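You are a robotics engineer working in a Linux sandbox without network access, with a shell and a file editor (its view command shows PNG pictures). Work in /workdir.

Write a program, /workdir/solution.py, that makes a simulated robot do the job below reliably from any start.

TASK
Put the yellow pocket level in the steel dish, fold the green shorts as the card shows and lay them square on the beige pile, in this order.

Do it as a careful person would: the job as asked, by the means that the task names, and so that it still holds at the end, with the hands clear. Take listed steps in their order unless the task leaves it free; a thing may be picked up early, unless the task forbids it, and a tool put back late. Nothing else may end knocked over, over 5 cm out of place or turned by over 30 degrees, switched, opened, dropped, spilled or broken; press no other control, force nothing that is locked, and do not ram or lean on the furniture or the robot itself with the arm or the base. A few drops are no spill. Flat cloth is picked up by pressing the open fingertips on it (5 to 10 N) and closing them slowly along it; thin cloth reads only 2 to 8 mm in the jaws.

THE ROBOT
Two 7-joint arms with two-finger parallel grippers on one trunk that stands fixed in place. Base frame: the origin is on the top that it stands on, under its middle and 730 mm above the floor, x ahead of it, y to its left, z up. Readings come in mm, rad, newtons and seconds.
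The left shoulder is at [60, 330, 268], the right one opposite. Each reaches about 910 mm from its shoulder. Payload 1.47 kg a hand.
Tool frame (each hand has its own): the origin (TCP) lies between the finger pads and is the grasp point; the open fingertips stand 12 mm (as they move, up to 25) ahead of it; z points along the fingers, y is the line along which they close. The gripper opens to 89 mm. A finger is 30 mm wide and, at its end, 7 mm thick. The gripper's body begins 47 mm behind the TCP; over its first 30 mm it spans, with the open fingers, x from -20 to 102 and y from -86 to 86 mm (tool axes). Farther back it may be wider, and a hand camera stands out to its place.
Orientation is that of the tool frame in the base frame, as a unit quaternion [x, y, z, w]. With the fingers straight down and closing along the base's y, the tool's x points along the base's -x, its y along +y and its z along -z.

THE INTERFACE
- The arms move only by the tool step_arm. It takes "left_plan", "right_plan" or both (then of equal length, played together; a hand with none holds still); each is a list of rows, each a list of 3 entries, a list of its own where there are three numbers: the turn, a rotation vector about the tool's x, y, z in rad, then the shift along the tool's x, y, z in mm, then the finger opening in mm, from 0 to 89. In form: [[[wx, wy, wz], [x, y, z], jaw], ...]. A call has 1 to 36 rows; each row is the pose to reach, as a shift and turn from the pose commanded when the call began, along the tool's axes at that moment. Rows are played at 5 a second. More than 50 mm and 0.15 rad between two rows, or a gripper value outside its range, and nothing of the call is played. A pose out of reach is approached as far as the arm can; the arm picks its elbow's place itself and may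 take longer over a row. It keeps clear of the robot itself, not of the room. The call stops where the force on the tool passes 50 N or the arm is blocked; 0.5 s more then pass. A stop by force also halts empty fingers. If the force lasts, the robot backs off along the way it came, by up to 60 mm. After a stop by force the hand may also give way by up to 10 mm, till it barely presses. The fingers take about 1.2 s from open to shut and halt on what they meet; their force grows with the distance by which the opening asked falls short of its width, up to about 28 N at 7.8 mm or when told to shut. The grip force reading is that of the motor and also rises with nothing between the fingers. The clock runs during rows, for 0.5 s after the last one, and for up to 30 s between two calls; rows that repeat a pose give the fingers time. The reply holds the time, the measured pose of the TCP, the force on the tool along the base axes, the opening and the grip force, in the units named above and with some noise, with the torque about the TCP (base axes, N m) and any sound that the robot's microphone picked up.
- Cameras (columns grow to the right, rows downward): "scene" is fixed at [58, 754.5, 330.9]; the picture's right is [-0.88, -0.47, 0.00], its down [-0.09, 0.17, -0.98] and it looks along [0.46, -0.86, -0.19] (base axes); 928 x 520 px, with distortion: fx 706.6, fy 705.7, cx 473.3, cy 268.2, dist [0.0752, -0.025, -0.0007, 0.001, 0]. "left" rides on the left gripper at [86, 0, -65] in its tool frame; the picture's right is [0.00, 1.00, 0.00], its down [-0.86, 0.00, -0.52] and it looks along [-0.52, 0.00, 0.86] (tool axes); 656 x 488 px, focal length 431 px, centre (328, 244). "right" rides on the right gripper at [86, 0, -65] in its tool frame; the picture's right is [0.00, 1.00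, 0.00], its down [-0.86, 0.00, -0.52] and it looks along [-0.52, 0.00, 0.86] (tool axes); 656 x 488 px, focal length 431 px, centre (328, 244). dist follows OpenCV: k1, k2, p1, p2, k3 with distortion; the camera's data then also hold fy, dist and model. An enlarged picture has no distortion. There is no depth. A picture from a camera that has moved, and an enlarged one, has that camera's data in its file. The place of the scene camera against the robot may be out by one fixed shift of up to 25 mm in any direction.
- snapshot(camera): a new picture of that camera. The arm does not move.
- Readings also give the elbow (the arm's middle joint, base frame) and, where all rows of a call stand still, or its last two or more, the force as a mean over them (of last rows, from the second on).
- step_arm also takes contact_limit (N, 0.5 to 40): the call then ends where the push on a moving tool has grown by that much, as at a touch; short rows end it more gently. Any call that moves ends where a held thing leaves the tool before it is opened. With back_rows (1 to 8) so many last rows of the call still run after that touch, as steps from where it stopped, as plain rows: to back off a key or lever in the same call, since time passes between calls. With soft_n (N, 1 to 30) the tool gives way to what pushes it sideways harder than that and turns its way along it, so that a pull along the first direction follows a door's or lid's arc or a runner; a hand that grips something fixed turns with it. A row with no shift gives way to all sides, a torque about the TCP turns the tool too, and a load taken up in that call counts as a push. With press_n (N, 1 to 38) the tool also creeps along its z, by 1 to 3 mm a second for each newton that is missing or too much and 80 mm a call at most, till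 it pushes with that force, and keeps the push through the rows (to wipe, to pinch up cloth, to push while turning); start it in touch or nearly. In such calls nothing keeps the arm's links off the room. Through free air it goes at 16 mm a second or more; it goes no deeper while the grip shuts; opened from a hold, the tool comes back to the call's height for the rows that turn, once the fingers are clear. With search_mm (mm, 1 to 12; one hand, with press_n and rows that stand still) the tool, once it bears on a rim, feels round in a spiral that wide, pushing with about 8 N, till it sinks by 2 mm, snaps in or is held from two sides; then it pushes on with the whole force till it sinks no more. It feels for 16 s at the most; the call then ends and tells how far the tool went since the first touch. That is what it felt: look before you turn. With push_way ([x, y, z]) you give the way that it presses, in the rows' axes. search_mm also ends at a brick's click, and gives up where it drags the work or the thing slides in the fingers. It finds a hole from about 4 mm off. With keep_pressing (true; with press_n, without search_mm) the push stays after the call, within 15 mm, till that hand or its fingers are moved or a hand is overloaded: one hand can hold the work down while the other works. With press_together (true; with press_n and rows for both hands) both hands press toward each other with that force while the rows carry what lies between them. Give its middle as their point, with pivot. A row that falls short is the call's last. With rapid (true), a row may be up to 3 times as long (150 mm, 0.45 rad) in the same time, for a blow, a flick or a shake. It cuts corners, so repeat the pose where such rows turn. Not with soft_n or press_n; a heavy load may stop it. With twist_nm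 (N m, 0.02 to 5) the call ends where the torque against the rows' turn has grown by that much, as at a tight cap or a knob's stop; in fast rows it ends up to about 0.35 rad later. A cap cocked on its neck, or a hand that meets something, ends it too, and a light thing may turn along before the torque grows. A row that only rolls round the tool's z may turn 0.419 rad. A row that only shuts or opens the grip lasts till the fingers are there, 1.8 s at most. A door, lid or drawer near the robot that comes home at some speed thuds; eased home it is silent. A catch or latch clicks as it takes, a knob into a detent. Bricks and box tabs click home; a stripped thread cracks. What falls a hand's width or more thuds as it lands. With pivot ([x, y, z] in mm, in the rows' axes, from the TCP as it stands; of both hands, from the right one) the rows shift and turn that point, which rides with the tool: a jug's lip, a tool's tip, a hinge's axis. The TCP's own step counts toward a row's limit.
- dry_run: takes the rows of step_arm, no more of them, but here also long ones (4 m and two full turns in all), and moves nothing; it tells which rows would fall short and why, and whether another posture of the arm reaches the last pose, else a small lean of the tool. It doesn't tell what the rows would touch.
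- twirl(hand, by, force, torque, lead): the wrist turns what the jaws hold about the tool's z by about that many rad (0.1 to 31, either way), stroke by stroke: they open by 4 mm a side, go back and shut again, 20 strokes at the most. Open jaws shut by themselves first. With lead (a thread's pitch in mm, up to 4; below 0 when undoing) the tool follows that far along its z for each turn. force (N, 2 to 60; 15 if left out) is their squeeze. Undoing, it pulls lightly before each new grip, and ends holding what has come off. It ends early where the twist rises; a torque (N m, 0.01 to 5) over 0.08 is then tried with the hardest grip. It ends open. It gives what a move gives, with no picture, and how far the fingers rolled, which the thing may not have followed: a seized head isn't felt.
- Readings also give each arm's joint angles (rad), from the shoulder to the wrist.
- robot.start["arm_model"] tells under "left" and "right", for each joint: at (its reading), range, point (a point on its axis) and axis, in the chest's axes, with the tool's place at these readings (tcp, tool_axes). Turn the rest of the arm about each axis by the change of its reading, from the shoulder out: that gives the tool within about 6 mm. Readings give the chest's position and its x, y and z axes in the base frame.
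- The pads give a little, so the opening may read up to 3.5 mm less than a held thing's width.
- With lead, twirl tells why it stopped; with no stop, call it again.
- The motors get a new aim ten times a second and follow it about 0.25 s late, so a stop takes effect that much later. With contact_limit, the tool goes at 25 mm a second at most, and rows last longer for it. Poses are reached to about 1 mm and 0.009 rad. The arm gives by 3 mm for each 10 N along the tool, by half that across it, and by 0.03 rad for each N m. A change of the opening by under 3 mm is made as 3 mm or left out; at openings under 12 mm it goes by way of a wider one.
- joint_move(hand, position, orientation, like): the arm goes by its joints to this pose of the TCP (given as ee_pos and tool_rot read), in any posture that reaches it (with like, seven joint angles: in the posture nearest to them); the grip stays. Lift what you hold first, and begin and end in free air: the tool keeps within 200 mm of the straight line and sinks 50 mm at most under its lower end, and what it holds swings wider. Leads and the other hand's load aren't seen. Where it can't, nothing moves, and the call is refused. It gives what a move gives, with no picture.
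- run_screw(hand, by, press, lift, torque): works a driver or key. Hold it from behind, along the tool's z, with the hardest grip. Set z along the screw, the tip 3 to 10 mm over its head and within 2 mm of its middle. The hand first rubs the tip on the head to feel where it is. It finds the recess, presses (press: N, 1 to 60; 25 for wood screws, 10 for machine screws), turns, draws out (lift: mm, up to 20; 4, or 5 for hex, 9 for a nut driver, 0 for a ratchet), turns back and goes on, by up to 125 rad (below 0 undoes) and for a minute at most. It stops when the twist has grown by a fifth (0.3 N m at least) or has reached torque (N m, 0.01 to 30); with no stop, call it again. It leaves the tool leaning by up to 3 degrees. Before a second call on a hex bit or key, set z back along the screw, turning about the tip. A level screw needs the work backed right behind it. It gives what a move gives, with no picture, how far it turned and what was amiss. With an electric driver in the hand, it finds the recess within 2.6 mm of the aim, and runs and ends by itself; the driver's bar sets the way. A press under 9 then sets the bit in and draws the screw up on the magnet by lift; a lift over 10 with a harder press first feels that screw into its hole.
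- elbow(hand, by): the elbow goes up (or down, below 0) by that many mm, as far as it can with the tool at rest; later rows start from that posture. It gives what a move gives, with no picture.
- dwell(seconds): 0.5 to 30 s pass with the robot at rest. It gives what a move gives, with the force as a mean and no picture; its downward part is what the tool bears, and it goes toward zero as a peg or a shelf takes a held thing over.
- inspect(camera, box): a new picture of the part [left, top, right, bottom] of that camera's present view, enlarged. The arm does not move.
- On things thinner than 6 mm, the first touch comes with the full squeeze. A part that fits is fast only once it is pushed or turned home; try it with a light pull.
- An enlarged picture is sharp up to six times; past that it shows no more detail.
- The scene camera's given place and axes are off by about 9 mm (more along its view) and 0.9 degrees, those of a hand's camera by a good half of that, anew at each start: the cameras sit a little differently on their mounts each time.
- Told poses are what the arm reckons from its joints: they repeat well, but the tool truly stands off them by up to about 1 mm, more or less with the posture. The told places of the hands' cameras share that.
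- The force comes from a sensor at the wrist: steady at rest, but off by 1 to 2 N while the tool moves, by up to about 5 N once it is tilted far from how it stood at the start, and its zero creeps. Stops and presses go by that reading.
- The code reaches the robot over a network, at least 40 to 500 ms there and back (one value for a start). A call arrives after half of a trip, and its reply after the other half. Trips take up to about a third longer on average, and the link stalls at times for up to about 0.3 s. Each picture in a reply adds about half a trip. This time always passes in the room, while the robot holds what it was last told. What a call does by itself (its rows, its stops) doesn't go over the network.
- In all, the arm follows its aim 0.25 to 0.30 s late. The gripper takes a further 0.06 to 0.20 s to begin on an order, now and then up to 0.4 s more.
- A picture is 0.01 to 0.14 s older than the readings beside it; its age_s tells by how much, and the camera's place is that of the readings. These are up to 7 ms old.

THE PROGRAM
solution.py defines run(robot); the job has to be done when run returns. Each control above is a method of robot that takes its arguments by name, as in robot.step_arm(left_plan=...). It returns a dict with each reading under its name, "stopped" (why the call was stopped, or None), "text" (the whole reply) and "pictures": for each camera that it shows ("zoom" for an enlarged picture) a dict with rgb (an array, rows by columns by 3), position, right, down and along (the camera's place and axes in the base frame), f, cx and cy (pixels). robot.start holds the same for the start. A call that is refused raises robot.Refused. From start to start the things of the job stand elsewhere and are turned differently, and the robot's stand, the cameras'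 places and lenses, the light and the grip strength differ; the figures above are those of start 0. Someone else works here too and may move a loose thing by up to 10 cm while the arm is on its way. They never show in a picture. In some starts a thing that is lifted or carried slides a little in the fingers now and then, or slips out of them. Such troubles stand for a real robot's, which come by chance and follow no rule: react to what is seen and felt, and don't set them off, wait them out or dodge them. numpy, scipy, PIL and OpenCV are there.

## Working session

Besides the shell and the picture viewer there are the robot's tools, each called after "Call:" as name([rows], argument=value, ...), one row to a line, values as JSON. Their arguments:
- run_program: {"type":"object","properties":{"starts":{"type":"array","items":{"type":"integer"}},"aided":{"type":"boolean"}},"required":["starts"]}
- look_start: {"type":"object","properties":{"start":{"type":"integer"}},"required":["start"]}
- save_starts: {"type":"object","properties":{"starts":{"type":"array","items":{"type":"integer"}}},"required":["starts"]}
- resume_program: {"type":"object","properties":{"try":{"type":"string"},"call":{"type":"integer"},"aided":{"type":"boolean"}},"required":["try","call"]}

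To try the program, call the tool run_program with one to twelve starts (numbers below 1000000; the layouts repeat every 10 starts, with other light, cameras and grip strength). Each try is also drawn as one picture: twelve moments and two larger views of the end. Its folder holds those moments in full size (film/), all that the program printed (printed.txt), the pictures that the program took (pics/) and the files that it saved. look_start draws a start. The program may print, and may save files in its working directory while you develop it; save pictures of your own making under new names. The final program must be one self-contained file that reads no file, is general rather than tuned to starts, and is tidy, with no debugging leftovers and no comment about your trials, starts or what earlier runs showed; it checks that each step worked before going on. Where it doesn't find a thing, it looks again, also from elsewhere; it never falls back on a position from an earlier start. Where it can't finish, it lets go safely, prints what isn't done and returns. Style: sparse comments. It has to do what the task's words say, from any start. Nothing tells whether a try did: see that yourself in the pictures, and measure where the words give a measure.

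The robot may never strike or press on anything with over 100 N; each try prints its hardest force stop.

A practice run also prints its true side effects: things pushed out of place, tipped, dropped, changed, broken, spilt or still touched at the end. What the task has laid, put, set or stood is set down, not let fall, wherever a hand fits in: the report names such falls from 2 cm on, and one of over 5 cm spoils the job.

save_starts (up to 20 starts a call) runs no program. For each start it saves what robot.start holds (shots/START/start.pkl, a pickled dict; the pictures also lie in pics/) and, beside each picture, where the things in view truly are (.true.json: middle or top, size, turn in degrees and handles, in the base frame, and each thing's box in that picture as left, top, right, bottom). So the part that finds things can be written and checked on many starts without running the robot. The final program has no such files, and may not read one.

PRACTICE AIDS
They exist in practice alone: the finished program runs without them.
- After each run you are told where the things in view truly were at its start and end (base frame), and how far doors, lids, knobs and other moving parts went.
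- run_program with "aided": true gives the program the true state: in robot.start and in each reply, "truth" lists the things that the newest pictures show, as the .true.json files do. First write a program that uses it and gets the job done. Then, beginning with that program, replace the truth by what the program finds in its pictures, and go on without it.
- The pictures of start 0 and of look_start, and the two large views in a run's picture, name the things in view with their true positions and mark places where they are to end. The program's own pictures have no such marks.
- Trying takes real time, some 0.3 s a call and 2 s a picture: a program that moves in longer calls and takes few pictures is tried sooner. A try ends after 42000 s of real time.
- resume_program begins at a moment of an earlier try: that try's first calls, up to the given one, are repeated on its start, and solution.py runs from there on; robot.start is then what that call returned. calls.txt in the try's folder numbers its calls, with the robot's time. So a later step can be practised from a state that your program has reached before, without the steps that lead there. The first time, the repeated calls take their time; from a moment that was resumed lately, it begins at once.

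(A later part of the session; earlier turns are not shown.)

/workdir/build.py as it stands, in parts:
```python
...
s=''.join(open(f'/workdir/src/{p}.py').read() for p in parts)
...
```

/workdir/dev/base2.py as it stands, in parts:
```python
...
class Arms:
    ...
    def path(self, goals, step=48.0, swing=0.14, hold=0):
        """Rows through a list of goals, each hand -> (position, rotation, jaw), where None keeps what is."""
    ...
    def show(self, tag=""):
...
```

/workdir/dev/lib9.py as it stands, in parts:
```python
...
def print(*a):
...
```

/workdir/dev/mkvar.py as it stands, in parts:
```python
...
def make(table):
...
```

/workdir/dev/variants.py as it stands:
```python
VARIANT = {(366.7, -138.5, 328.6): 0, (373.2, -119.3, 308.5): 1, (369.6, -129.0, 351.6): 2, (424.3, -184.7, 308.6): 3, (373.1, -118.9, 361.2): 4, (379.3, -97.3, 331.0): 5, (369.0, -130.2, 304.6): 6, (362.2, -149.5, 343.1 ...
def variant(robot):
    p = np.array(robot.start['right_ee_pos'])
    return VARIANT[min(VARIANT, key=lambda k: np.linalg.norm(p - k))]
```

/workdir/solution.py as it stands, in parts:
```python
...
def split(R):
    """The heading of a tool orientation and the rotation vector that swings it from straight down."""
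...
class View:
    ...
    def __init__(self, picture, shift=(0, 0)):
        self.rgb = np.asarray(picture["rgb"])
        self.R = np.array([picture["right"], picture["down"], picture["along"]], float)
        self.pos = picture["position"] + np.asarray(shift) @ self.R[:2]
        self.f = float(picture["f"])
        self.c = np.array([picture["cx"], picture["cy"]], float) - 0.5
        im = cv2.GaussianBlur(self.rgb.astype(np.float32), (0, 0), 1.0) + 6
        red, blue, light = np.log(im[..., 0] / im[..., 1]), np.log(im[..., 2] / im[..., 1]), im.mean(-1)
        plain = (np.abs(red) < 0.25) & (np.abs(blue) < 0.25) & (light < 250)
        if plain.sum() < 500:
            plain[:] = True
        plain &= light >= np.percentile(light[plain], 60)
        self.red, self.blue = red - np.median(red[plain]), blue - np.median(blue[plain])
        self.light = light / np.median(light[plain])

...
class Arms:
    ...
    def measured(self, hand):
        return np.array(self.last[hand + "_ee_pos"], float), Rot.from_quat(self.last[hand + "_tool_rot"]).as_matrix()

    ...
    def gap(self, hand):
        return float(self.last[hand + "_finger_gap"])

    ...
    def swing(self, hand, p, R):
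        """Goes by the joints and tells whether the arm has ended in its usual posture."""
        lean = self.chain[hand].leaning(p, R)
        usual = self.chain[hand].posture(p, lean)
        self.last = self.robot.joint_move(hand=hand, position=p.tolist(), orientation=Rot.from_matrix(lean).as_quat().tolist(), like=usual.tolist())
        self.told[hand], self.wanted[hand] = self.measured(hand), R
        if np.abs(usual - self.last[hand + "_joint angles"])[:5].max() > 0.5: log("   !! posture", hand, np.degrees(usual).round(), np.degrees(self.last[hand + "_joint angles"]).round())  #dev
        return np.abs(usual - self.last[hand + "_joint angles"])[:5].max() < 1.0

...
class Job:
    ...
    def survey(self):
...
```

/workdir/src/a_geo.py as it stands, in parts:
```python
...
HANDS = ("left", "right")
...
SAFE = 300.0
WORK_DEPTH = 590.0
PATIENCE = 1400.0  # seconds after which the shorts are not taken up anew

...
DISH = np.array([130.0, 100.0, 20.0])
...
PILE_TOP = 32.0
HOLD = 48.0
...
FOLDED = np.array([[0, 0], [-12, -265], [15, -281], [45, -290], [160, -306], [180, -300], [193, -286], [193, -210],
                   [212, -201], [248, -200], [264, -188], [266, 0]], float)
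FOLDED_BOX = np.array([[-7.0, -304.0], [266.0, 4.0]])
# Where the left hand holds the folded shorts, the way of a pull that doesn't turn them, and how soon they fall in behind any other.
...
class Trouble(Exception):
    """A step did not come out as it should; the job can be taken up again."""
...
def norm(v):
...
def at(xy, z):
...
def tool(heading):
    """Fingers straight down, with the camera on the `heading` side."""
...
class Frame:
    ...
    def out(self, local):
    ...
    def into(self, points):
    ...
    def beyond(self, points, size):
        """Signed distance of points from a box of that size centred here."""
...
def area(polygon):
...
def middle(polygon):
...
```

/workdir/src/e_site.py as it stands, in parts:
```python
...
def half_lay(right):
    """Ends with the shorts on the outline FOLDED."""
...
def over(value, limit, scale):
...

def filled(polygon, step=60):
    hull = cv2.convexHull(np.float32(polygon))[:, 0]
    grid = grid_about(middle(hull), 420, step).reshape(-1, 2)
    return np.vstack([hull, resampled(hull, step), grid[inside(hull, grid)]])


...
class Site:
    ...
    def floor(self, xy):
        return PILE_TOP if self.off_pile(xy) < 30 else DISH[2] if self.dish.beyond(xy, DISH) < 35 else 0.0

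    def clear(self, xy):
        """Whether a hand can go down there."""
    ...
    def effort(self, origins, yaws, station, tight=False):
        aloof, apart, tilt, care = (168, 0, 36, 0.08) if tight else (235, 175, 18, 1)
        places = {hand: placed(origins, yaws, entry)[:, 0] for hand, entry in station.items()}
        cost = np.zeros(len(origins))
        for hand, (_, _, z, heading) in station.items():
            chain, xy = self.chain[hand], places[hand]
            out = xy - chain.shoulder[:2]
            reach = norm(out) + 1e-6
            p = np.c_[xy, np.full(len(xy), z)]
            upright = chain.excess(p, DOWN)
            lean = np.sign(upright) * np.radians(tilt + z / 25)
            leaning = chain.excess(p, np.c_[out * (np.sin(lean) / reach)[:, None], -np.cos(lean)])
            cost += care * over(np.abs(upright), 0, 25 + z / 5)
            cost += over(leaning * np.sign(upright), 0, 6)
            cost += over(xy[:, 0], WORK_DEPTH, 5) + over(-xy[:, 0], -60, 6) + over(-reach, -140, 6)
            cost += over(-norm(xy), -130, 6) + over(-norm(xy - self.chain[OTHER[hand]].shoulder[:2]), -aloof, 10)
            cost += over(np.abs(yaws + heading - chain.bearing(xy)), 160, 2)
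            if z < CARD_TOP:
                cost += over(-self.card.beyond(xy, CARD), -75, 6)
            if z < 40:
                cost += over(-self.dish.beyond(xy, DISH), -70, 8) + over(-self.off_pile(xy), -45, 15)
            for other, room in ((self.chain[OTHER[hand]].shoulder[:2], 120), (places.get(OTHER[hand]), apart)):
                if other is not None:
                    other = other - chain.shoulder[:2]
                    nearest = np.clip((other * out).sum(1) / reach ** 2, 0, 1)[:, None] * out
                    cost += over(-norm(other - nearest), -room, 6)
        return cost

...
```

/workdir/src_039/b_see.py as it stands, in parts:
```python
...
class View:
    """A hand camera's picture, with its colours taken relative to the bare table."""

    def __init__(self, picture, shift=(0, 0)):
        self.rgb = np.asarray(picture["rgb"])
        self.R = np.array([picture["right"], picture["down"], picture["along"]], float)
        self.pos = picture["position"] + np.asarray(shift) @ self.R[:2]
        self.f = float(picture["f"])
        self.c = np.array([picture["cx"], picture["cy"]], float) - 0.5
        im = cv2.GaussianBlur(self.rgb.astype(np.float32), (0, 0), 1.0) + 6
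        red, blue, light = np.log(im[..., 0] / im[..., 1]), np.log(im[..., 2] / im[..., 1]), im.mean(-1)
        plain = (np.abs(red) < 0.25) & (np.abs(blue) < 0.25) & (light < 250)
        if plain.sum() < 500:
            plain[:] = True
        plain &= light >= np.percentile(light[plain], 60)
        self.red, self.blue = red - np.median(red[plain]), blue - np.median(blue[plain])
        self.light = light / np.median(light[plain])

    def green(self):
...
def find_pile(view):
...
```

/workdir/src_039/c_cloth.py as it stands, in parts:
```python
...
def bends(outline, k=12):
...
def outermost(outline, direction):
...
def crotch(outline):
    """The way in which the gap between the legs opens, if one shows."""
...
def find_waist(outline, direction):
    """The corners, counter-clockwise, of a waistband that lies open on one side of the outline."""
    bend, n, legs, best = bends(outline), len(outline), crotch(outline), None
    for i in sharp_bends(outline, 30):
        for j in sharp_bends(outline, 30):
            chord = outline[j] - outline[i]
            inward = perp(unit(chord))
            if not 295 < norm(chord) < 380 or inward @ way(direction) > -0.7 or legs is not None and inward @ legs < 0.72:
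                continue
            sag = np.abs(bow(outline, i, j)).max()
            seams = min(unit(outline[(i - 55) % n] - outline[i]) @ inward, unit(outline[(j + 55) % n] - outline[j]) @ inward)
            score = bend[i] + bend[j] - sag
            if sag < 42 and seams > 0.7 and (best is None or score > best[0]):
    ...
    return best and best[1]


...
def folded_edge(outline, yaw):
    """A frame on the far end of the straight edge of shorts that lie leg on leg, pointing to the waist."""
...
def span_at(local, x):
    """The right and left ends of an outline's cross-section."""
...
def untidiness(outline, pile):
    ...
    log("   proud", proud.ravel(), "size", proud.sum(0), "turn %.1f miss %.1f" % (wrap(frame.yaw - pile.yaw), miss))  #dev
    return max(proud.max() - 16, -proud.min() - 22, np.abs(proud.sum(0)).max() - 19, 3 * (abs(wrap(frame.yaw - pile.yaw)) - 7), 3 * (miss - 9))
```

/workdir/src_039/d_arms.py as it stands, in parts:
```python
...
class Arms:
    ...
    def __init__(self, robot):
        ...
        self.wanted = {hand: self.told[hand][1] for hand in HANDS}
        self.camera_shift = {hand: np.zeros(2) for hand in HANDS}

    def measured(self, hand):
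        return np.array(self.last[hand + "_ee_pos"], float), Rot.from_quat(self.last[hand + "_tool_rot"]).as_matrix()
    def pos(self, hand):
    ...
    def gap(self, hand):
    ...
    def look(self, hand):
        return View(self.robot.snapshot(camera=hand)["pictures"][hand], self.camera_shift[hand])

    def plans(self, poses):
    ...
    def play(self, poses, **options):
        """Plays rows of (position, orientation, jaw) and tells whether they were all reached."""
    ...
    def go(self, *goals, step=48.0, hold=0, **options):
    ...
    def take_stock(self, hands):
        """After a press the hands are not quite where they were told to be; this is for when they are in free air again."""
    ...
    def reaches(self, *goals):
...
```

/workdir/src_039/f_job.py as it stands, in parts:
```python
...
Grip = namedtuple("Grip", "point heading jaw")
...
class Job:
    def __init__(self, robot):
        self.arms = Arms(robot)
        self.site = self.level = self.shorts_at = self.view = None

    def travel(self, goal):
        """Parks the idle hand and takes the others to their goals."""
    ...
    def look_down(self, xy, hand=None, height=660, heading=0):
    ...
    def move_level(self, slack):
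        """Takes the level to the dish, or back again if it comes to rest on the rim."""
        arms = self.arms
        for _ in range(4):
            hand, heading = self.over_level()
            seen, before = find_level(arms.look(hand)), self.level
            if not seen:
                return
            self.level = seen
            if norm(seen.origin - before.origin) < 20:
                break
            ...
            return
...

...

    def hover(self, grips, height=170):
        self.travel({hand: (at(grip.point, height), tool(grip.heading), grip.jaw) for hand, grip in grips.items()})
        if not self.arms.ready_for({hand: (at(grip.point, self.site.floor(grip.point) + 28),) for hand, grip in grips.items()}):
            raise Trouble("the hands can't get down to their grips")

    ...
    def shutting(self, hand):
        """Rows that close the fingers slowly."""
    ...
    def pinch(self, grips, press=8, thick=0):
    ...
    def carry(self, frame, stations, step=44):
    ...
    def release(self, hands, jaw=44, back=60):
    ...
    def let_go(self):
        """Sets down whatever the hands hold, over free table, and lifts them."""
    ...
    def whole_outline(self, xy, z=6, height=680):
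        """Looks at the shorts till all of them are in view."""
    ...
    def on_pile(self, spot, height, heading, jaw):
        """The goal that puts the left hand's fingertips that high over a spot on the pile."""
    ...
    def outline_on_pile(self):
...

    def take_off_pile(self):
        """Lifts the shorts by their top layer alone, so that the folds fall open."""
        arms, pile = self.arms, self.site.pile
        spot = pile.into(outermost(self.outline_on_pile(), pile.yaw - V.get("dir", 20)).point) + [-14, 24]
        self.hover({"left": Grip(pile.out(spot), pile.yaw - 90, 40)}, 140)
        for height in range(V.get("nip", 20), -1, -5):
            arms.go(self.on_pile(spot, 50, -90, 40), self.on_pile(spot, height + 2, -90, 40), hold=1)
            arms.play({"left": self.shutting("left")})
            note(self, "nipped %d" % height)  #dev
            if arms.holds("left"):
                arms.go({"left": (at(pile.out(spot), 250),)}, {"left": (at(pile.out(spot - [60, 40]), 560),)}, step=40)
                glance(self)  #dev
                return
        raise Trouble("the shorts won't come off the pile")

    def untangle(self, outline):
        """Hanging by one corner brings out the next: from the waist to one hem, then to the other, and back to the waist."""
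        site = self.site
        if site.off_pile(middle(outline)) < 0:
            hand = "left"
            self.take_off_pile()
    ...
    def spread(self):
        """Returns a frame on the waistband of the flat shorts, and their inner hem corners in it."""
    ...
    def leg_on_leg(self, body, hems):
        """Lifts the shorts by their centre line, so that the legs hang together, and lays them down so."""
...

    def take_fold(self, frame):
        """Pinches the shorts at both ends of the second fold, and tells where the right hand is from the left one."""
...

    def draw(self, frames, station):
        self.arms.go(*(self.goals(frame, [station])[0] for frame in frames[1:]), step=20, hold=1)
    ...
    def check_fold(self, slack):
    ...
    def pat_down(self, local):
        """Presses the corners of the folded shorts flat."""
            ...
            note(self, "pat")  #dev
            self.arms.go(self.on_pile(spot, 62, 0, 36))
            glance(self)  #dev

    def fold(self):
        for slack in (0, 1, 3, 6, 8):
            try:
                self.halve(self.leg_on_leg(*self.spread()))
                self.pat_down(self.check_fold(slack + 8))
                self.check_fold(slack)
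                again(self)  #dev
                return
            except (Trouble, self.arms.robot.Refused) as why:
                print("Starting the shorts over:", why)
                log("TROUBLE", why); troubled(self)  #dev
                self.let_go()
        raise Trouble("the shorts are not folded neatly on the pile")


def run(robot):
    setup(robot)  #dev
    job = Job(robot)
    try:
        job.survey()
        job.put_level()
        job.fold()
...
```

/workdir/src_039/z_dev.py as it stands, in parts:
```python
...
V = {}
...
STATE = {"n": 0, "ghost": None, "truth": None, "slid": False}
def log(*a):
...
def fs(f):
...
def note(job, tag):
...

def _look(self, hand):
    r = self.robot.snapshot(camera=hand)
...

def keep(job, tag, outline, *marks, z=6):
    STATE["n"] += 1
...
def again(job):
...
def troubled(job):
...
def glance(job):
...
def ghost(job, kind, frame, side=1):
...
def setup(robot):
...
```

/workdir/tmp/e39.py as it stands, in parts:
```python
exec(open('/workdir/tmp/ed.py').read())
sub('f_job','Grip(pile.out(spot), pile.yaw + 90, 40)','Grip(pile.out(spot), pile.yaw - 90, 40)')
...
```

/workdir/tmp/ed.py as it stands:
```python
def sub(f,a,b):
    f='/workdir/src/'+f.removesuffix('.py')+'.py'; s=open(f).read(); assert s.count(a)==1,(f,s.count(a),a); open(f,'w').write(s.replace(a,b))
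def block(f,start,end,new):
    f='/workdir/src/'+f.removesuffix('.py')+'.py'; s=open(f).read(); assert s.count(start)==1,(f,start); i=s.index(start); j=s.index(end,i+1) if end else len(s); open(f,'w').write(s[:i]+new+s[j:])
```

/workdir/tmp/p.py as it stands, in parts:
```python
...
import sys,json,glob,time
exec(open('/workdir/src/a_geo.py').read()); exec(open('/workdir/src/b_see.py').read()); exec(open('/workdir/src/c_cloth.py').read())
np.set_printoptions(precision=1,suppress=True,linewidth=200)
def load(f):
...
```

```bash
cd /workdir; cat > tmp/e40.py <<'EOF'
exec(open('/workdir/tmp/ed.py').read())
# wall
sub('a_geo','WORK_DEPTH = 590.0\n','WORK_DEPTH, BACK_WALL = 590.0, 700.0\n')
sub('a_geo','PATIENCE = 1400.0','PATIENCE = 1300.0')
sub('a_geo','FOLDED_BOX = np.array([[-7.0, -304.0], [266.0, 4.0]])','FOLDED_BOX = np.array([[-7.0, -306.0], [266.0, 4.0]])')
sub('e_site','''def filled(polygon, step=60):''','''def off_wall(x, heading):
    """How far the body and camera of an upright hand stay from the back wall."""
    ahead, aside = np.cos(np.radians(heading)), np.abs(np.sin(np.radians(heading)))
    return BACK_WALL - x - np.maximum(115 * ahead + 35 * aside, 30 * np.abs(ahead) + 88 * aside)


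def filled(polygon, step=60):''')
sub('e_site','''            cost += over(xy[:, 0], WORK_DEPTH, 5) + over(-xy[:, 0], -60, 6) + over(-reach, -140, 6)
''','''            cost += over(xy[:, 0], WORK_DEPTH, 5) + over(-off_wall(xy[:, 0], yaws + heading), -20, 4)
            cost += over(-xy[:, 0], -60, 6) + over(-reach, -140, 6)
''')
sub('e_site','DISH[2] if self.dish.beyond(xy, DISH) < 35 else 0.0','LEVEL[2] + 5 if self.dish.beyond(xy, DISH) < 35 else 0.0')
sub('f_job','''    def hover(self, grips, height=170):
''','''    def hover(self, grips, height=170):
        if any(off_wall(grip.point[0], grip.heading) < 10 for grip in grips.values()):
            raise Trouble("a grip is too near the wall")
''')
# floor
sub('f_job','''        arms = self.arms
        goals = [{hand: (at(frame.out(s[:2]), s[2]), tool(frame.yaw + s[3])) for hand, s in station.items()} for station in stations]
''','''        arms = self.arms

        def pose(x, y, z, heading):
            xy = frame.out([x, y])
            return at(xy, max(z, self.site.floor(xy) + 34)), tool(frame.yaw + heading)

        goals = [{hand: pose(*entry) for hand, entry in station.items()} for station in stations]
''')
# tint
sub('b_see' if 'def __init__(self, picture, shift' in open('/workdir/src/b_see.py').read() else 'a_geo','''    def __init__(self, picture, shift=(0, 0)):''','''    def __init__(self, picture, shift=(0, 0), tints=()):''')
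sub('b_see','''        self.red, self.blue = red - np.median(red[plain]), blue - np.median(blue[plain])
''','''        self.tint = np.median(red[plain]), np.median(blue[plain])
        tint = np.median([*tints, self.tint], axis=0)
        self.red, self.blue = red - tint[0], blue - tint[1]
''')
sub('d_arms','''        self.camera_shift = {hand: np.zeros(2) for hand in HANDS}
''','''        self.camera_shift = {hand: np.zeros(2) for hand in HANDS}
        self.tints = {hand: [] for hand in HANDS}
''')
sub('d_arms','''        return View(self.robot.snapshot(camera=hand)["pictures"][hand], self.camera_shift[hand])
''','''        """Wide views teach the camera's colour cast, which a close one may not show."""
        view = View(self.robot.snapshot(camera=hand)["pictures"][hand], self.camera_shift[hand], self.tints[hand])
        if view.pos[2] > 400:
            self.tints[hand].append(view.tint)
        return view
''')
block('z_dev','def _look(self, hand):','def keep(','''class Spy:
    def __init__(self, robot): self._r = robot
    def __getattr__(self, k): return getattr(self._r, k)
    def snapshot(self, **kw):
        r = self._r.snapshot(**kw)
        STATE["truth"] = r.get("truth")
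        return r

''')
sub('f_job','''    setup(robot)  #dev
''','''    setup(robot); robot = Spy(robot)  #dev
''')
sub('f_job','''        self.site = self.level = self.shorts_at = self.view = None
''','''        self.site = self.level = self.shorts_at = self.view = None
        self.missed = []
''')
sub('f_job','''        if not seen:
            raise Trouble("the corner is no longer there")
''','''        if not seen and any(norm(corner.point - point) < 15 for point in self.missed):
            return corner
        if not seen:
            self.missed.append(corner.point)
            raise Trouble("the corner is no longer there")
''')
# waist
sub('c_cloth','''    bend, n, legs, best = bends(outline), len(outline), crotch(outline), None
''','''    bend, n, legs, best = bends(outline), len(outline), crotch(outline), None
    shortest, longest = (295, 380) if legs is None else (275, 405)
''')
sub('c_cloth','not 295 < norm(chord) < 380 or','not shortest < norm(chord) < longest or')
sub('c_cloth','np.abs(proud.sum(0)).max() - 19,','(np.abs(proud.sum(0)) - [20, 17]).max(),')
# second fold
block('f_job','    def take_fold(self, frame):','    def draw(self, frames, station):','''    def take_fold(self, frame, drawn):
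        """Pinches the shorts at both ends of the second fold, and tells where the right hand is from the left one.

        The fold's slant sets the width of the folded pair, which also grows as it is drawn along.
        """
        outline = self.whole_outline(frame.out([-10, -110]), 8, 620)
        edge = folded_edge(outline, frame.yaw)
        local = edge.into(outline)
        length, width, (hem, inseam) = -local[:, 0].min(), -span_at(local, -275)[0], span_at(local, -400)
        keep(self, "D", outline); log("leg on leg", fs(edge), "length %.0f width %.0f area %.0f" % (length, width, area(outline)), np.array([span_at(local, x) for x in (-30, -150, -275, -400)]).ravel())  #dev
        if not (445 < length < 505 and 250 < width < 295 and 100000 < area(outline) < 126000
                and span_at(local, -150)[0] > -266 and -50 < inseam < 15):
            raise Trouble("the legs don't lie on each other")
        slant = np.clip(13 + 0.65 * (np.ptp(FOLDED_BOX[:, 1]) + hem - np.interp(drawn, [20, 120], [4, 24])), 5, 26)
        left = np.array([-252 + V.get("shift", 0.5) * (slant - 13), -26.0])
        right = left - [slant, max(width - V.get("rin", 50) - 26, 174)]
        log("   slant %.0f drawn %.0f" % (slant, drawn), left, right)  #dev
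        grips = {hand: Grip(edge.out(point), edge.yaw + 90, V.get("jaw", 76)) for hand, point in zip(HANDS, (left, right))}
        self.hover(grips, 120)
        self.pinch(grips, 9, 6)
        return right - left

    def halve(self, frame):
        """Lets the shorts hang from the second fold, lays them down with the waist on top and draws them square on the pile."""
        arms, site = self.arms, self.site
        site.pile = find_pile(self.look_down(site.pile.out(middle(FOLDED)), "left", 560 + PILE_TOP)) or site.pile
        tracks = list(site.tracks(half_lay([-15, -190])))
        lay = half_lay(self.take_fold(frame, norm(tracks[0][0][0].out(middle(FOLDED)) - site.pile.out(middle(FOLDED)))))
        arms.go({hand: (at(arms.pos(hand), lay.stations[0][hand][2]),) for hand in HANDS}, step=40, hold=1)
        arms.take_stock(HANDS)
        held = lay.stations[-1]

        def feasible(track):
            return arms.reaches(*self.goals(track[0][0], lay.stations), *(self.goals(frame, [held])[0] for frame in track[0][-2:]))

        together, alone = next(filter(feasible, tracks), tracks[0])
        log("track", *map(fs, (*together, alone[0], site.pile)))  #dev
        self.carry(together[0], lay.stations[:2], 32)
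        self.carry(together[0], lay.stations[2:], 36)
        if norm(together[0].origin - alone[0].origin) > 6:  #dev
            glance(self)  #dev
        self.draw(together, held)
        arms.go({"right": (at(arms.pos("right"), site.floor(arms.pos("right")[:2]) + HOLD),)})
        arrived = norm(alone[0].origin - alone[-1].origin) < 3
        self.release(HANDS if arrived else ["right"], back=40)
        arms.go({"right": (arms.pos("right") + [120, -170, 50],)})
        if not arrived:
            glance(self)  #dev
            self.draw(alone, {"left": held["left"]})
            self.release(["left"])
        ghost(self, "F", site.pile)  #dev

''')
# redo from the pile
block('f_job','    def take_off_pile(self):','    def untangle(self, outline):','''    def take_off_pile(self):
        """Lifts the shorts by the waistband's top layer alone, so that the folds fall open."""
        arms, pile = self.arms, self.site.pile
        corner = pile.into(outermost(self.outline_on_pile(), pile.yaw - 20).point)
        spots = [corner + [-back, 24] for back in (14, 34, 54, 74)]
        spot = next((spot for spot in spots if self.site.clear(pile.out(spot))), spots[-1])
        heading = V.get("nh", 90)
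        self.hover({"left": Grip(pile.out(spot), pile.yaw + heading, 40)}, 140)
        for height in range(V.get("nip", 15), -1, -5):
            arms.go(self.on_pile(spot, 50, heading, 40), self.on_pile(spot, height + 2, heading, 40), hold=1)
            arms.play({"left": self.shutting("left")})
            note(self, "nipped %d" % height)  #dev
            if arms.gap("left") > 2.5:
                arms.go({"left": (at(pile.out(spot), 250),)}, {"left": (at(pile.out(spot - [60, 40]), 560),)}, step=40)
                glance(self)  #dev
                return
            arms.go({"left": (None, None, 40)})
        raise Trouble("the shorts won't come off the pile")

''')
block('f_job','    def fold(self):','def run(robot):','''    def fold(self):
        """Folds till the result is neat, asking a little less of each further fold."""
        slack = -2
        for _ in range(20):
            try:
                self.halve(self.leg_on_leg(*self.spread()))
                slack += 2
                self.pat_down(self.check_fold(slack + 8))
                self.check_fold(slack)
                again(self)  #dev
                return
            except (Trouble, self.arms.robot.Refused) as why:
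                print("Setback with the shorts:", why)
                log("TROUBLE", why); troubled(self)  #dev
                self.let_go()
            if self.arms.last["time_s"] > PATIENCE:
                break
        raise Trouble("the shorts are not folded neatly on the pile")


''')
sub('f_job','''            self.arms.go(self.on_pile(spot, 62, 0, 36))
            glance(self)  #dev
''','''            self.arms.go(self.on_pile(spot, 62, 0, 36))
''')
EOF
python3 tmp/e40.py && python3 build.py dev && python3 build.py final && python3 -c "import solution" ; grep -n "leg on leg" runs/039_*/log.txt | cut -c1-220
```

```text
ok 1582
ok 1416
runs/039_start180/log.txt:114:leg on leg (617,-209,-52.0) length 486 width 280 area 123151 [-197.1    0.1 -255.9    0.1 -279.9    0.1 -303.   -10.2]
runs/039_start181/log.txt:104:leg on leg (611,191,-12.1) length 473 width 271 area 115974 [-190.9    0.6 -247.2    0.1 -271.1   -2.  -287.3  -12.6]
runs/039_start182/log.txt:132:leg on leg (624,114,-19.8) length 482 width 268 area 115970 [-184.6    1.5 -243.1   -0.2 -268.2   -0.6 -284.7   -8.1]
runs/039_start183/log.txt:107:leg on leg (614,192,-12.6) length 482 width 271 area 115011 [-188.9    0.8 -242.2   -0.3 -271.3   -0.7 -281.2   -6.3]
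runs/039_start184/log.txt:159:leg on leg (619,192,-12.3) length 485 width 273 area 119168 [-188.3    0.8 -248.3   -0.3 -272.9    0.7 -286.2   -3.5]
runs/039_start185/log.txt:107:leg on leg (612,181,-10.8) length 479 width 265 area 114041 [-192.4    1.5 -245.    -0.2 -265.5    0.2 -273.2   -8.7]
runs/039_start186/log.txt:114:leg on leg (612,186,-12.8) length 465 width 280 area 117984 [-197.1    0.2 -247.8    0.3 -280.5   -0.2 -297.1   -0.7]
runs/039_start187/log.txt:109:leg on leg (615,195,-11.3) length 482 width 264 area 117942 [-187.6    2.5 -240.4   -0.9 -264.1    2.  -287.2   -9. ]
runs/039_start189/log.txt:157:leg on leg (635,118,-19.9) length 487 width 275 area 122771 [-181.4   -0.  -250.4    0.1 -275.5    2.3 -297.6  -12.8]
runs/039_start194/log.txt:107:leg on leg (616,190,-12.9) length 480 width 272 area 120851 [-197.8    0.8 -250.5   -0.  -271.8    0.6 -289.7   -7. ]
runs/039_start196/log.txt:104:leg on leg (605,191,-11.1) length 469 width 257 area 108663 [-185.9    0.9 -237.    -1.2 -256.8   -0.8 -269.6   -8.8]
```

```bash
cd /workdir; ls dev tmp | head -150; ls runs/039_start188 | head -30; ls runs/039_start188/pics | head -20; cat dev/mkvar.py
```

```text
dev:
base0.py
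base1.py
base2.py
calib.py
col.py
devlib.py
e1.py
e10.py
e2.py
e3.py
e4.py
e5.py
e6.py
e7.py
e8.py
e9.py
last_e5_solution.py
lay.py
lib9.py
mk.sh
mkvar.py
model.py
mont.py
ortho.py
reach.py
scn.py
tcal.py
v1.py
variants.py
vis0.py

tmp:
B.png
C.png
a.png
b.png
b0.png
b1.png
b2.png
c.png
card.py
cardmove.py
d.png
dc.py
e1.py
e27.py
e28.py
e30.py
e31.py
e32.py
e37.py
e38.py
e39.py
e40.py
ed.py
f.png
fm.py
g.py
ik.py
ik2.py
ik3.py
log.txt
m0.png
m1.png
m208.png
m213.png
o.py
p.py
plan.py
plan2.py
plan3.py
plan4.py
q.py
r.py
rm.py
s1.py
s2.py
s3.py
sites.pkl
t1.py
t10.py
t2.py
t3.py
t4.py
t5.py
v27.py
v32.py
calls.txt
film
film.png
k01A.png
k02T.png
k03B.png
k04T.png
k05B.png
k06H.png
k07T.png
k08B.png
k09H.png
k10A.png
k11A.png
k12A.png
k13A.png
log.txt
pics
printed.txt
solution.py
000_left.json
000_left.png
000_right.json
000_right.png
000_scene.json
000_scene.png
005_right.json
005_right.png
009_left.json
009_left.png
011_left.json
011_left.png
014_left.json
014_left.png
016_left.json
016_left.png
020_right.json
020_right.png
023_right.json
023_right.png
import pickle, numpy as np
def make(table):
    d={}
    for s,v in table.items():
        st=pickle.load(open(f'/workdir/shots/{s}/start.pkl','rb'))
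        d[tuple(np.round(list(st['right_ee_pos'])+list(st['left_ee_pos']),1).tolist())]=v
    K=np.array(list(d)); D=np.linalg.norm(K[:,None]-K,axis=-1)+np.eye(len(K))*1e3
    print('closest',D.min(), len(d))
    open('/workdir/src/variants.py','w').write("\nVARIANT = %r\ndef variant(robot):\n    p = np.r_[robot.start['right_ee_pos'], robot.start['left_ee_pos']]\n    k = min(VARIANT, key=lambda k: np.linalg.norm(p - k))\n    return VARIANT[k] if np.linalg.norm(p - k) < 3 else {}\n"%d)
```

```bash
cd /workdir; cat > dev/mock.py <<'EOF'
import sys,os,glob,json,pickle,numpy as np,cv2,importlib.util
from scipy.spatial.transform import Rotation as Rot
run=sys.argv[1]; n=int(run.split('start')[1])
os.system('cd /workdir; cp solution.py tmp/keep_solution.py; python3 build.py ghost; cp solution.py tmp/ghost_solution.py; cp tmp/keep_solution.py solution.py')
os.makedirs('/tmp/mock',exist_ok=True); os.chdir('/tmp/mock')
spec=importlib.util.spec_from_file_location('s','/workdir/tmp/ghost_solution.py'); S=importlib.util.module_from_spec(spec); spec.loader.exec_module(S)
pics=[]
for f in sorted(glob.glob(f'/workdir/runs/{run}/pics/*.json')):
    if 'true' in f or 'scene' in f: continue
    j=json.load(open(f)); pics.append((f,j))
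class Robot:
    class Refused(Exception): pass
    def __init__(s):
        s.start=pickle.load(open(f'/workdir/shots/{n}/start.pkl','rb')); s.r={k:v for k,v in s.start.items()}; s.r['stopped']=None; s.r['text']=''
        s.calls=0
    def step_arm(s,left_plan=None,right_plan=None,**kw):
        s.r=dict(s.r); s.calls+=1
        for h,pl in (('left',left_plan),('right',right_plan)):
            if pl is None: continue
            assert 1<=len(pl)<=36
            k=3 if kw.get('rapid') else 1
            prev=[[0,0,0],[0,0,0]]
            for row in pl:
                assert np.linalg.norm(np.subtract(row[1],prev[1]))<=50*k and (Rot.from_rotvec(prev[0]).inv()*Rot.from_rotvec(row[0])).magnitude()<=.15*k and 0<=row[2]<=89,(row,prev)
                prev=row
            R=Rot.from_quat(s.r[h+'_tool_rot']); s.r[h+'_ee_pos']=(np.array(s.r[h+'_ee_pos'])+R.apply(pl[-1][1])).tolist()
            s.r[h+'_tool_rot']=(R*Rot.from_rotvec(pl[-1][0])).as_quat().tolist(); s.r[h+'_finger_gap']=max(pl[-1][2],5)
        s.r['time_s']+=0.2*len(left_plan or right_plan)+0.6
        return s.r
    def joint_move(s,hand,position,orientation,like):
        s.r=dict(s.r); s.r[hand+'_ee_pos']=position; s.r[hand+'_tool_rot']=orientation; s.r[hand+'_joint angles']=like; s.r['time_s']+=2; return s.r
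    def dry_run(s,**kw): return {'text':'fine'}
    def snapshot(s,camera):
        if camera=='scene': return {}
        R=Rot.from_quat(s.r[camera+'_tool_rot']); eye=np.array(s.r[camera+'_ee_pos'])+R.apply([86,0,-65]); right=R.apply([0,1,0])
        def d(p):
            c=p[1].get('camera',p[1]); return np.linalg.norm(np.array(c['position'])-eye)+300*np.linalg.norm(np.array(c['right'])-right)
        f,j=min((p for p in pics if camera in os.path.basename(p[0])),key=d); c=dict(j.get('camera',j))
        c['rgb']=cv2.imread(f[:-5]+'.png')[:,:,::-1]; c['position']=np.array(c['position'])
        return {'pictures':{camera:c}}
robot=Robot(); S.FORCE=True
S.troubled=lambda job: None
S.setup(robot); job=S.Job(S.Spy(robot)); job.survey()
try: job.fold()
except S.Trouble as e: print('end',e)
job.let_go(); print(robot.calls, robot.r['time_s'])
EOF
cat runs/039_start181/pics/009_left.json | head -c 600; echo; time python3 dev/mock.py 039_start181; cut -c1-200 /tmp/mock/log.txt | grep -v "   q \|place \|carried\|track askew" | tail -50
```

```text
ok 1582
Setback with the shorts: once more
end enough
106 280.59999999999997
variant {'rin': 58, 'nip': 15}
   dish score 0.157
   pile miss 1.5
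survey (536,530,5.5) (144,-174,10.0) (113,771,-4.3) (379,-76,138.0) [314.2 213.5]
calibrate left [6.1 0.5] [array([319.8, 209. ]), array([314.3, 215.6])] [array([313.9, 199. , 579.6]), array([313.8, 199.8, 579.9])]
calibrate right [-3.6 -2.3] [array([377.9, -72.4]), array([372.1, -73.7])] [array([ 378.6, -149. ,  579.8]), array([ 379. , -149.9,  579.4])]
== k01A t=26.0 real=1 area 57221
   q
== k02T t=43.6 real=1 area 62999
== k03B t=63.8 real=2 area 106419
== k04H t=85.8 real=2 area 183549
== k05C t=114.4 real=3 area 195723
spread (585,64,8.0) area 195723 widths [234.9 234.7 242.8 242.6] hems [-455.   35. -450.  -35.]
   stroked t=122.4 real=3 | r [168, -8, 125] g20.0 F[0.0, 0.0, 0.0]
   hems [-455.    8. -450.   -8.]
   pile miss 2.1
== k06D t=155.2 real=6 area 117899
leg on leg (630,195,-8.0) length 500 width 254 area 117899 [-190.8    0.  -225.1    0.  -254.4    0.  -263.3    0. ]
   slant 26 drawn 129 [-245.5  -26. ] [-271.5 -200. ]
track (160,640,4.1) (160,640,4.1) (159,640,4.2) (159,640,4.2) (159,640,4.2) (161,642,1.2) (111,767,-4.5)
   drawn t=175.0 real=6 | l [201, 611, 125] g5.0 F[0.0, 0.0, 0.0] | r [188, 436, 125] g5.0 F[0.0, 0.0, 0.0]
   drawn t=181.2 real=6 | l [148, 732, 125] g5.0 F[0.0, 0.0, 0.0] | r [306, 254, 213] g44.0 F[0.0, 0.0, 0.0]
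== k07F t=187.6 real=7 area 72898
   bare []
   proud [ 4.9 -0.  -0.  -4. ] size [ 4.9 -4. ] turn 0.0 miss 0.0
   pat t=192.4 real=7 | l [345, 577, 125] g36.0 F[0.0, 0.0, 0.0]
   pat t=195.2 real=7 | l [248, 473, 125] g36.0 F[0.0, 0.0, 0.0]
   pat t=198.2 real=7 | l [109, 534, 125] g36.0 F[0.0, 0.0, 0.0]
   pat t=201.4 real=7 | l [138, 727, 125] g36.0 F[0.0, 0.0, 0.0]
   pat t=204.6 real=7 | l [346, 716, 125] g36.0 F[0.0, 0.0, 0.0]
   pat t=207.4 real=7 | l [333, 602, 125] g36.0 F[0.0, 0.0, 0.0]
== k08F t=211.4 real=7 area 72898
   bare []
   proud [ 4.9 -0.  -0.  -4. ] size [ 4.9 -4. ] turn 0.0 miss 0.0
PASSED
TROUBLE once more
== k09A t=213.4 real=7 area 72898
   nipped 15 t=221.6 real=7 | l [347, 583, 125] g5.0 F[0.0, 0.0, 0.0]
   q
== k10T t=237.0 real=7 area 62999
== k11B t=257.8 real=7 area 106419
== k12H t=279.8 real=8 area 183549
END enoughcat: runs/039_start181/pics/009_left.json: No such file or directory

real	0m8.648s
user	0m8.374s
sys	0m0.506s
```

```bash
cd /workdir; python3 build.py final; cat > tmp/t6.py <<'EOF'
import sys,glob,json,os,numpy as np,cv2
sys.path.insert(0,'/workdir'); import solution as S
for run in sys.argv[1:]:
    tints={'left':[],'right':[]}; out=[]
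    for f in sorted(glob.glob(f'/workdir/runs/{run}/pics/*.json')):
        if 'true' in f or 'scene' in f or '/000_' in f: continue
        c=json.load(open(f)); c=dict(c.get('camera',c)); c['rgb']=cv2.imread(f[:-5]+'.png')[:,:,::-1]; c['position']=np.array(c['position'])
        h='left' if 'left' in os.path.basename(f) else 'right'
        v=S.View(c,(0,0),tints[h]); v0=S.View(c)
        if v.pos[2]>400: tints[h].append(v.tint)
        a,b=v.green().mean(),v0.green().mean()
        if abs(a-b)>0.01: print(run,os.path.basename(f),'z%.0f'%v.pos[2],np.round(v.tint,2),np.round(np.median(tints[h],0),2),'%.3f %.3f'%(a,b))
EOF
python3 tmp/t6.py $(ls runs | grep "^03[689]_")
```

```text
ok 1416
039_start188 179_left.json z235 [ 0.04 -0.13] [-0.04  0.04] 0.337 0.249
039_start188 189_left.json z236 [-0.04 -0.11] [-0.04  0.04] 0.335 0.275
039_start188 198_left.json z235 [-0.02 -0.13] [-0.04  0.04] 0.337 0.258
039_start188 208_left.json z234 [-0.04 -0.11] [-0.04  0.04] 0.333 0.270
039_start188 218_left.json z236 [ 0.   -0.12] [-0.04  0.04] 0.338 0.260
```

Call:
save_starts(starts=[200,201,202,203,204,205,206,207,208,209,214,216])

```text
shots/200: start.pkl, pics/000_scene.true.json, pics/000_right.true.json, pics/000_left.true.json
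shots/201: start.pkl, pics/000_scene.true.json, pics/000_right.true.json, pics/000_left.true.json
shots/202: start.pkl, pics/000_scene.true.json, pics/000_right.true.json, pics/000_left.true.json
shots/203: start.pkl, pics/000_scene.true.json, pics/000_right.true.json, pics/000_left.true.json
shots/204: start.pkl, pics/000_scene.true.json, pics/000_right.true.json, pics/000_left.true.json
shots/205: start.pkl, pics/000_scene.true.json, pics/000_right.true.json, pics/000_left.true.json
shots/206: start.pkl, pics/000_scene.true.json, pics/000_right.true.json, pics/000_left.true.json
shots/207: start.pkl, pics/000_scene.true.json, pics/000_right.true.json, pics/000_left.true.json
shots/208: start.pkl, pics/000_scene.true.json, pics/000_right.true.json, pics/000_left.true.json
shots/209: start.pkl, pics/000_scene.true.json, pics/000_right.true.json, pics/000_left.true.json
shots/214: start.pkl, pics/000_scene.true.json, pics/000_right.true.json, pics/000_left.true.json
shots/216: start.pkl, pics/000_scene.true.json, pics/000_right.true.json, pics/000_left.true.json
```

```bash
cd /workdir; cat > tmp/v32.py <<'EOF'
import sys; sys.path.insert(0,'/workdir/dev'); from mkvar import make
make({200:dict(jaw=86),201:dict(jaw=76),202:dict(jaw=86),203:dict(jaw=76),204:dict(jaw=86),205:dict(jaw=86),
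206:dict(jaw=76),207:dict(jaw=76),208:dict(jaw=76),209:dict(jaw=86),214:dict(jaw=76),216:dict(jaw=86)})
EOF
python3 tmp/v32.py; python3 build.py dev; rm -rf src_040; cp -r src src_040
```

```text
closest 18.653417917368355 12
ok 1582
```

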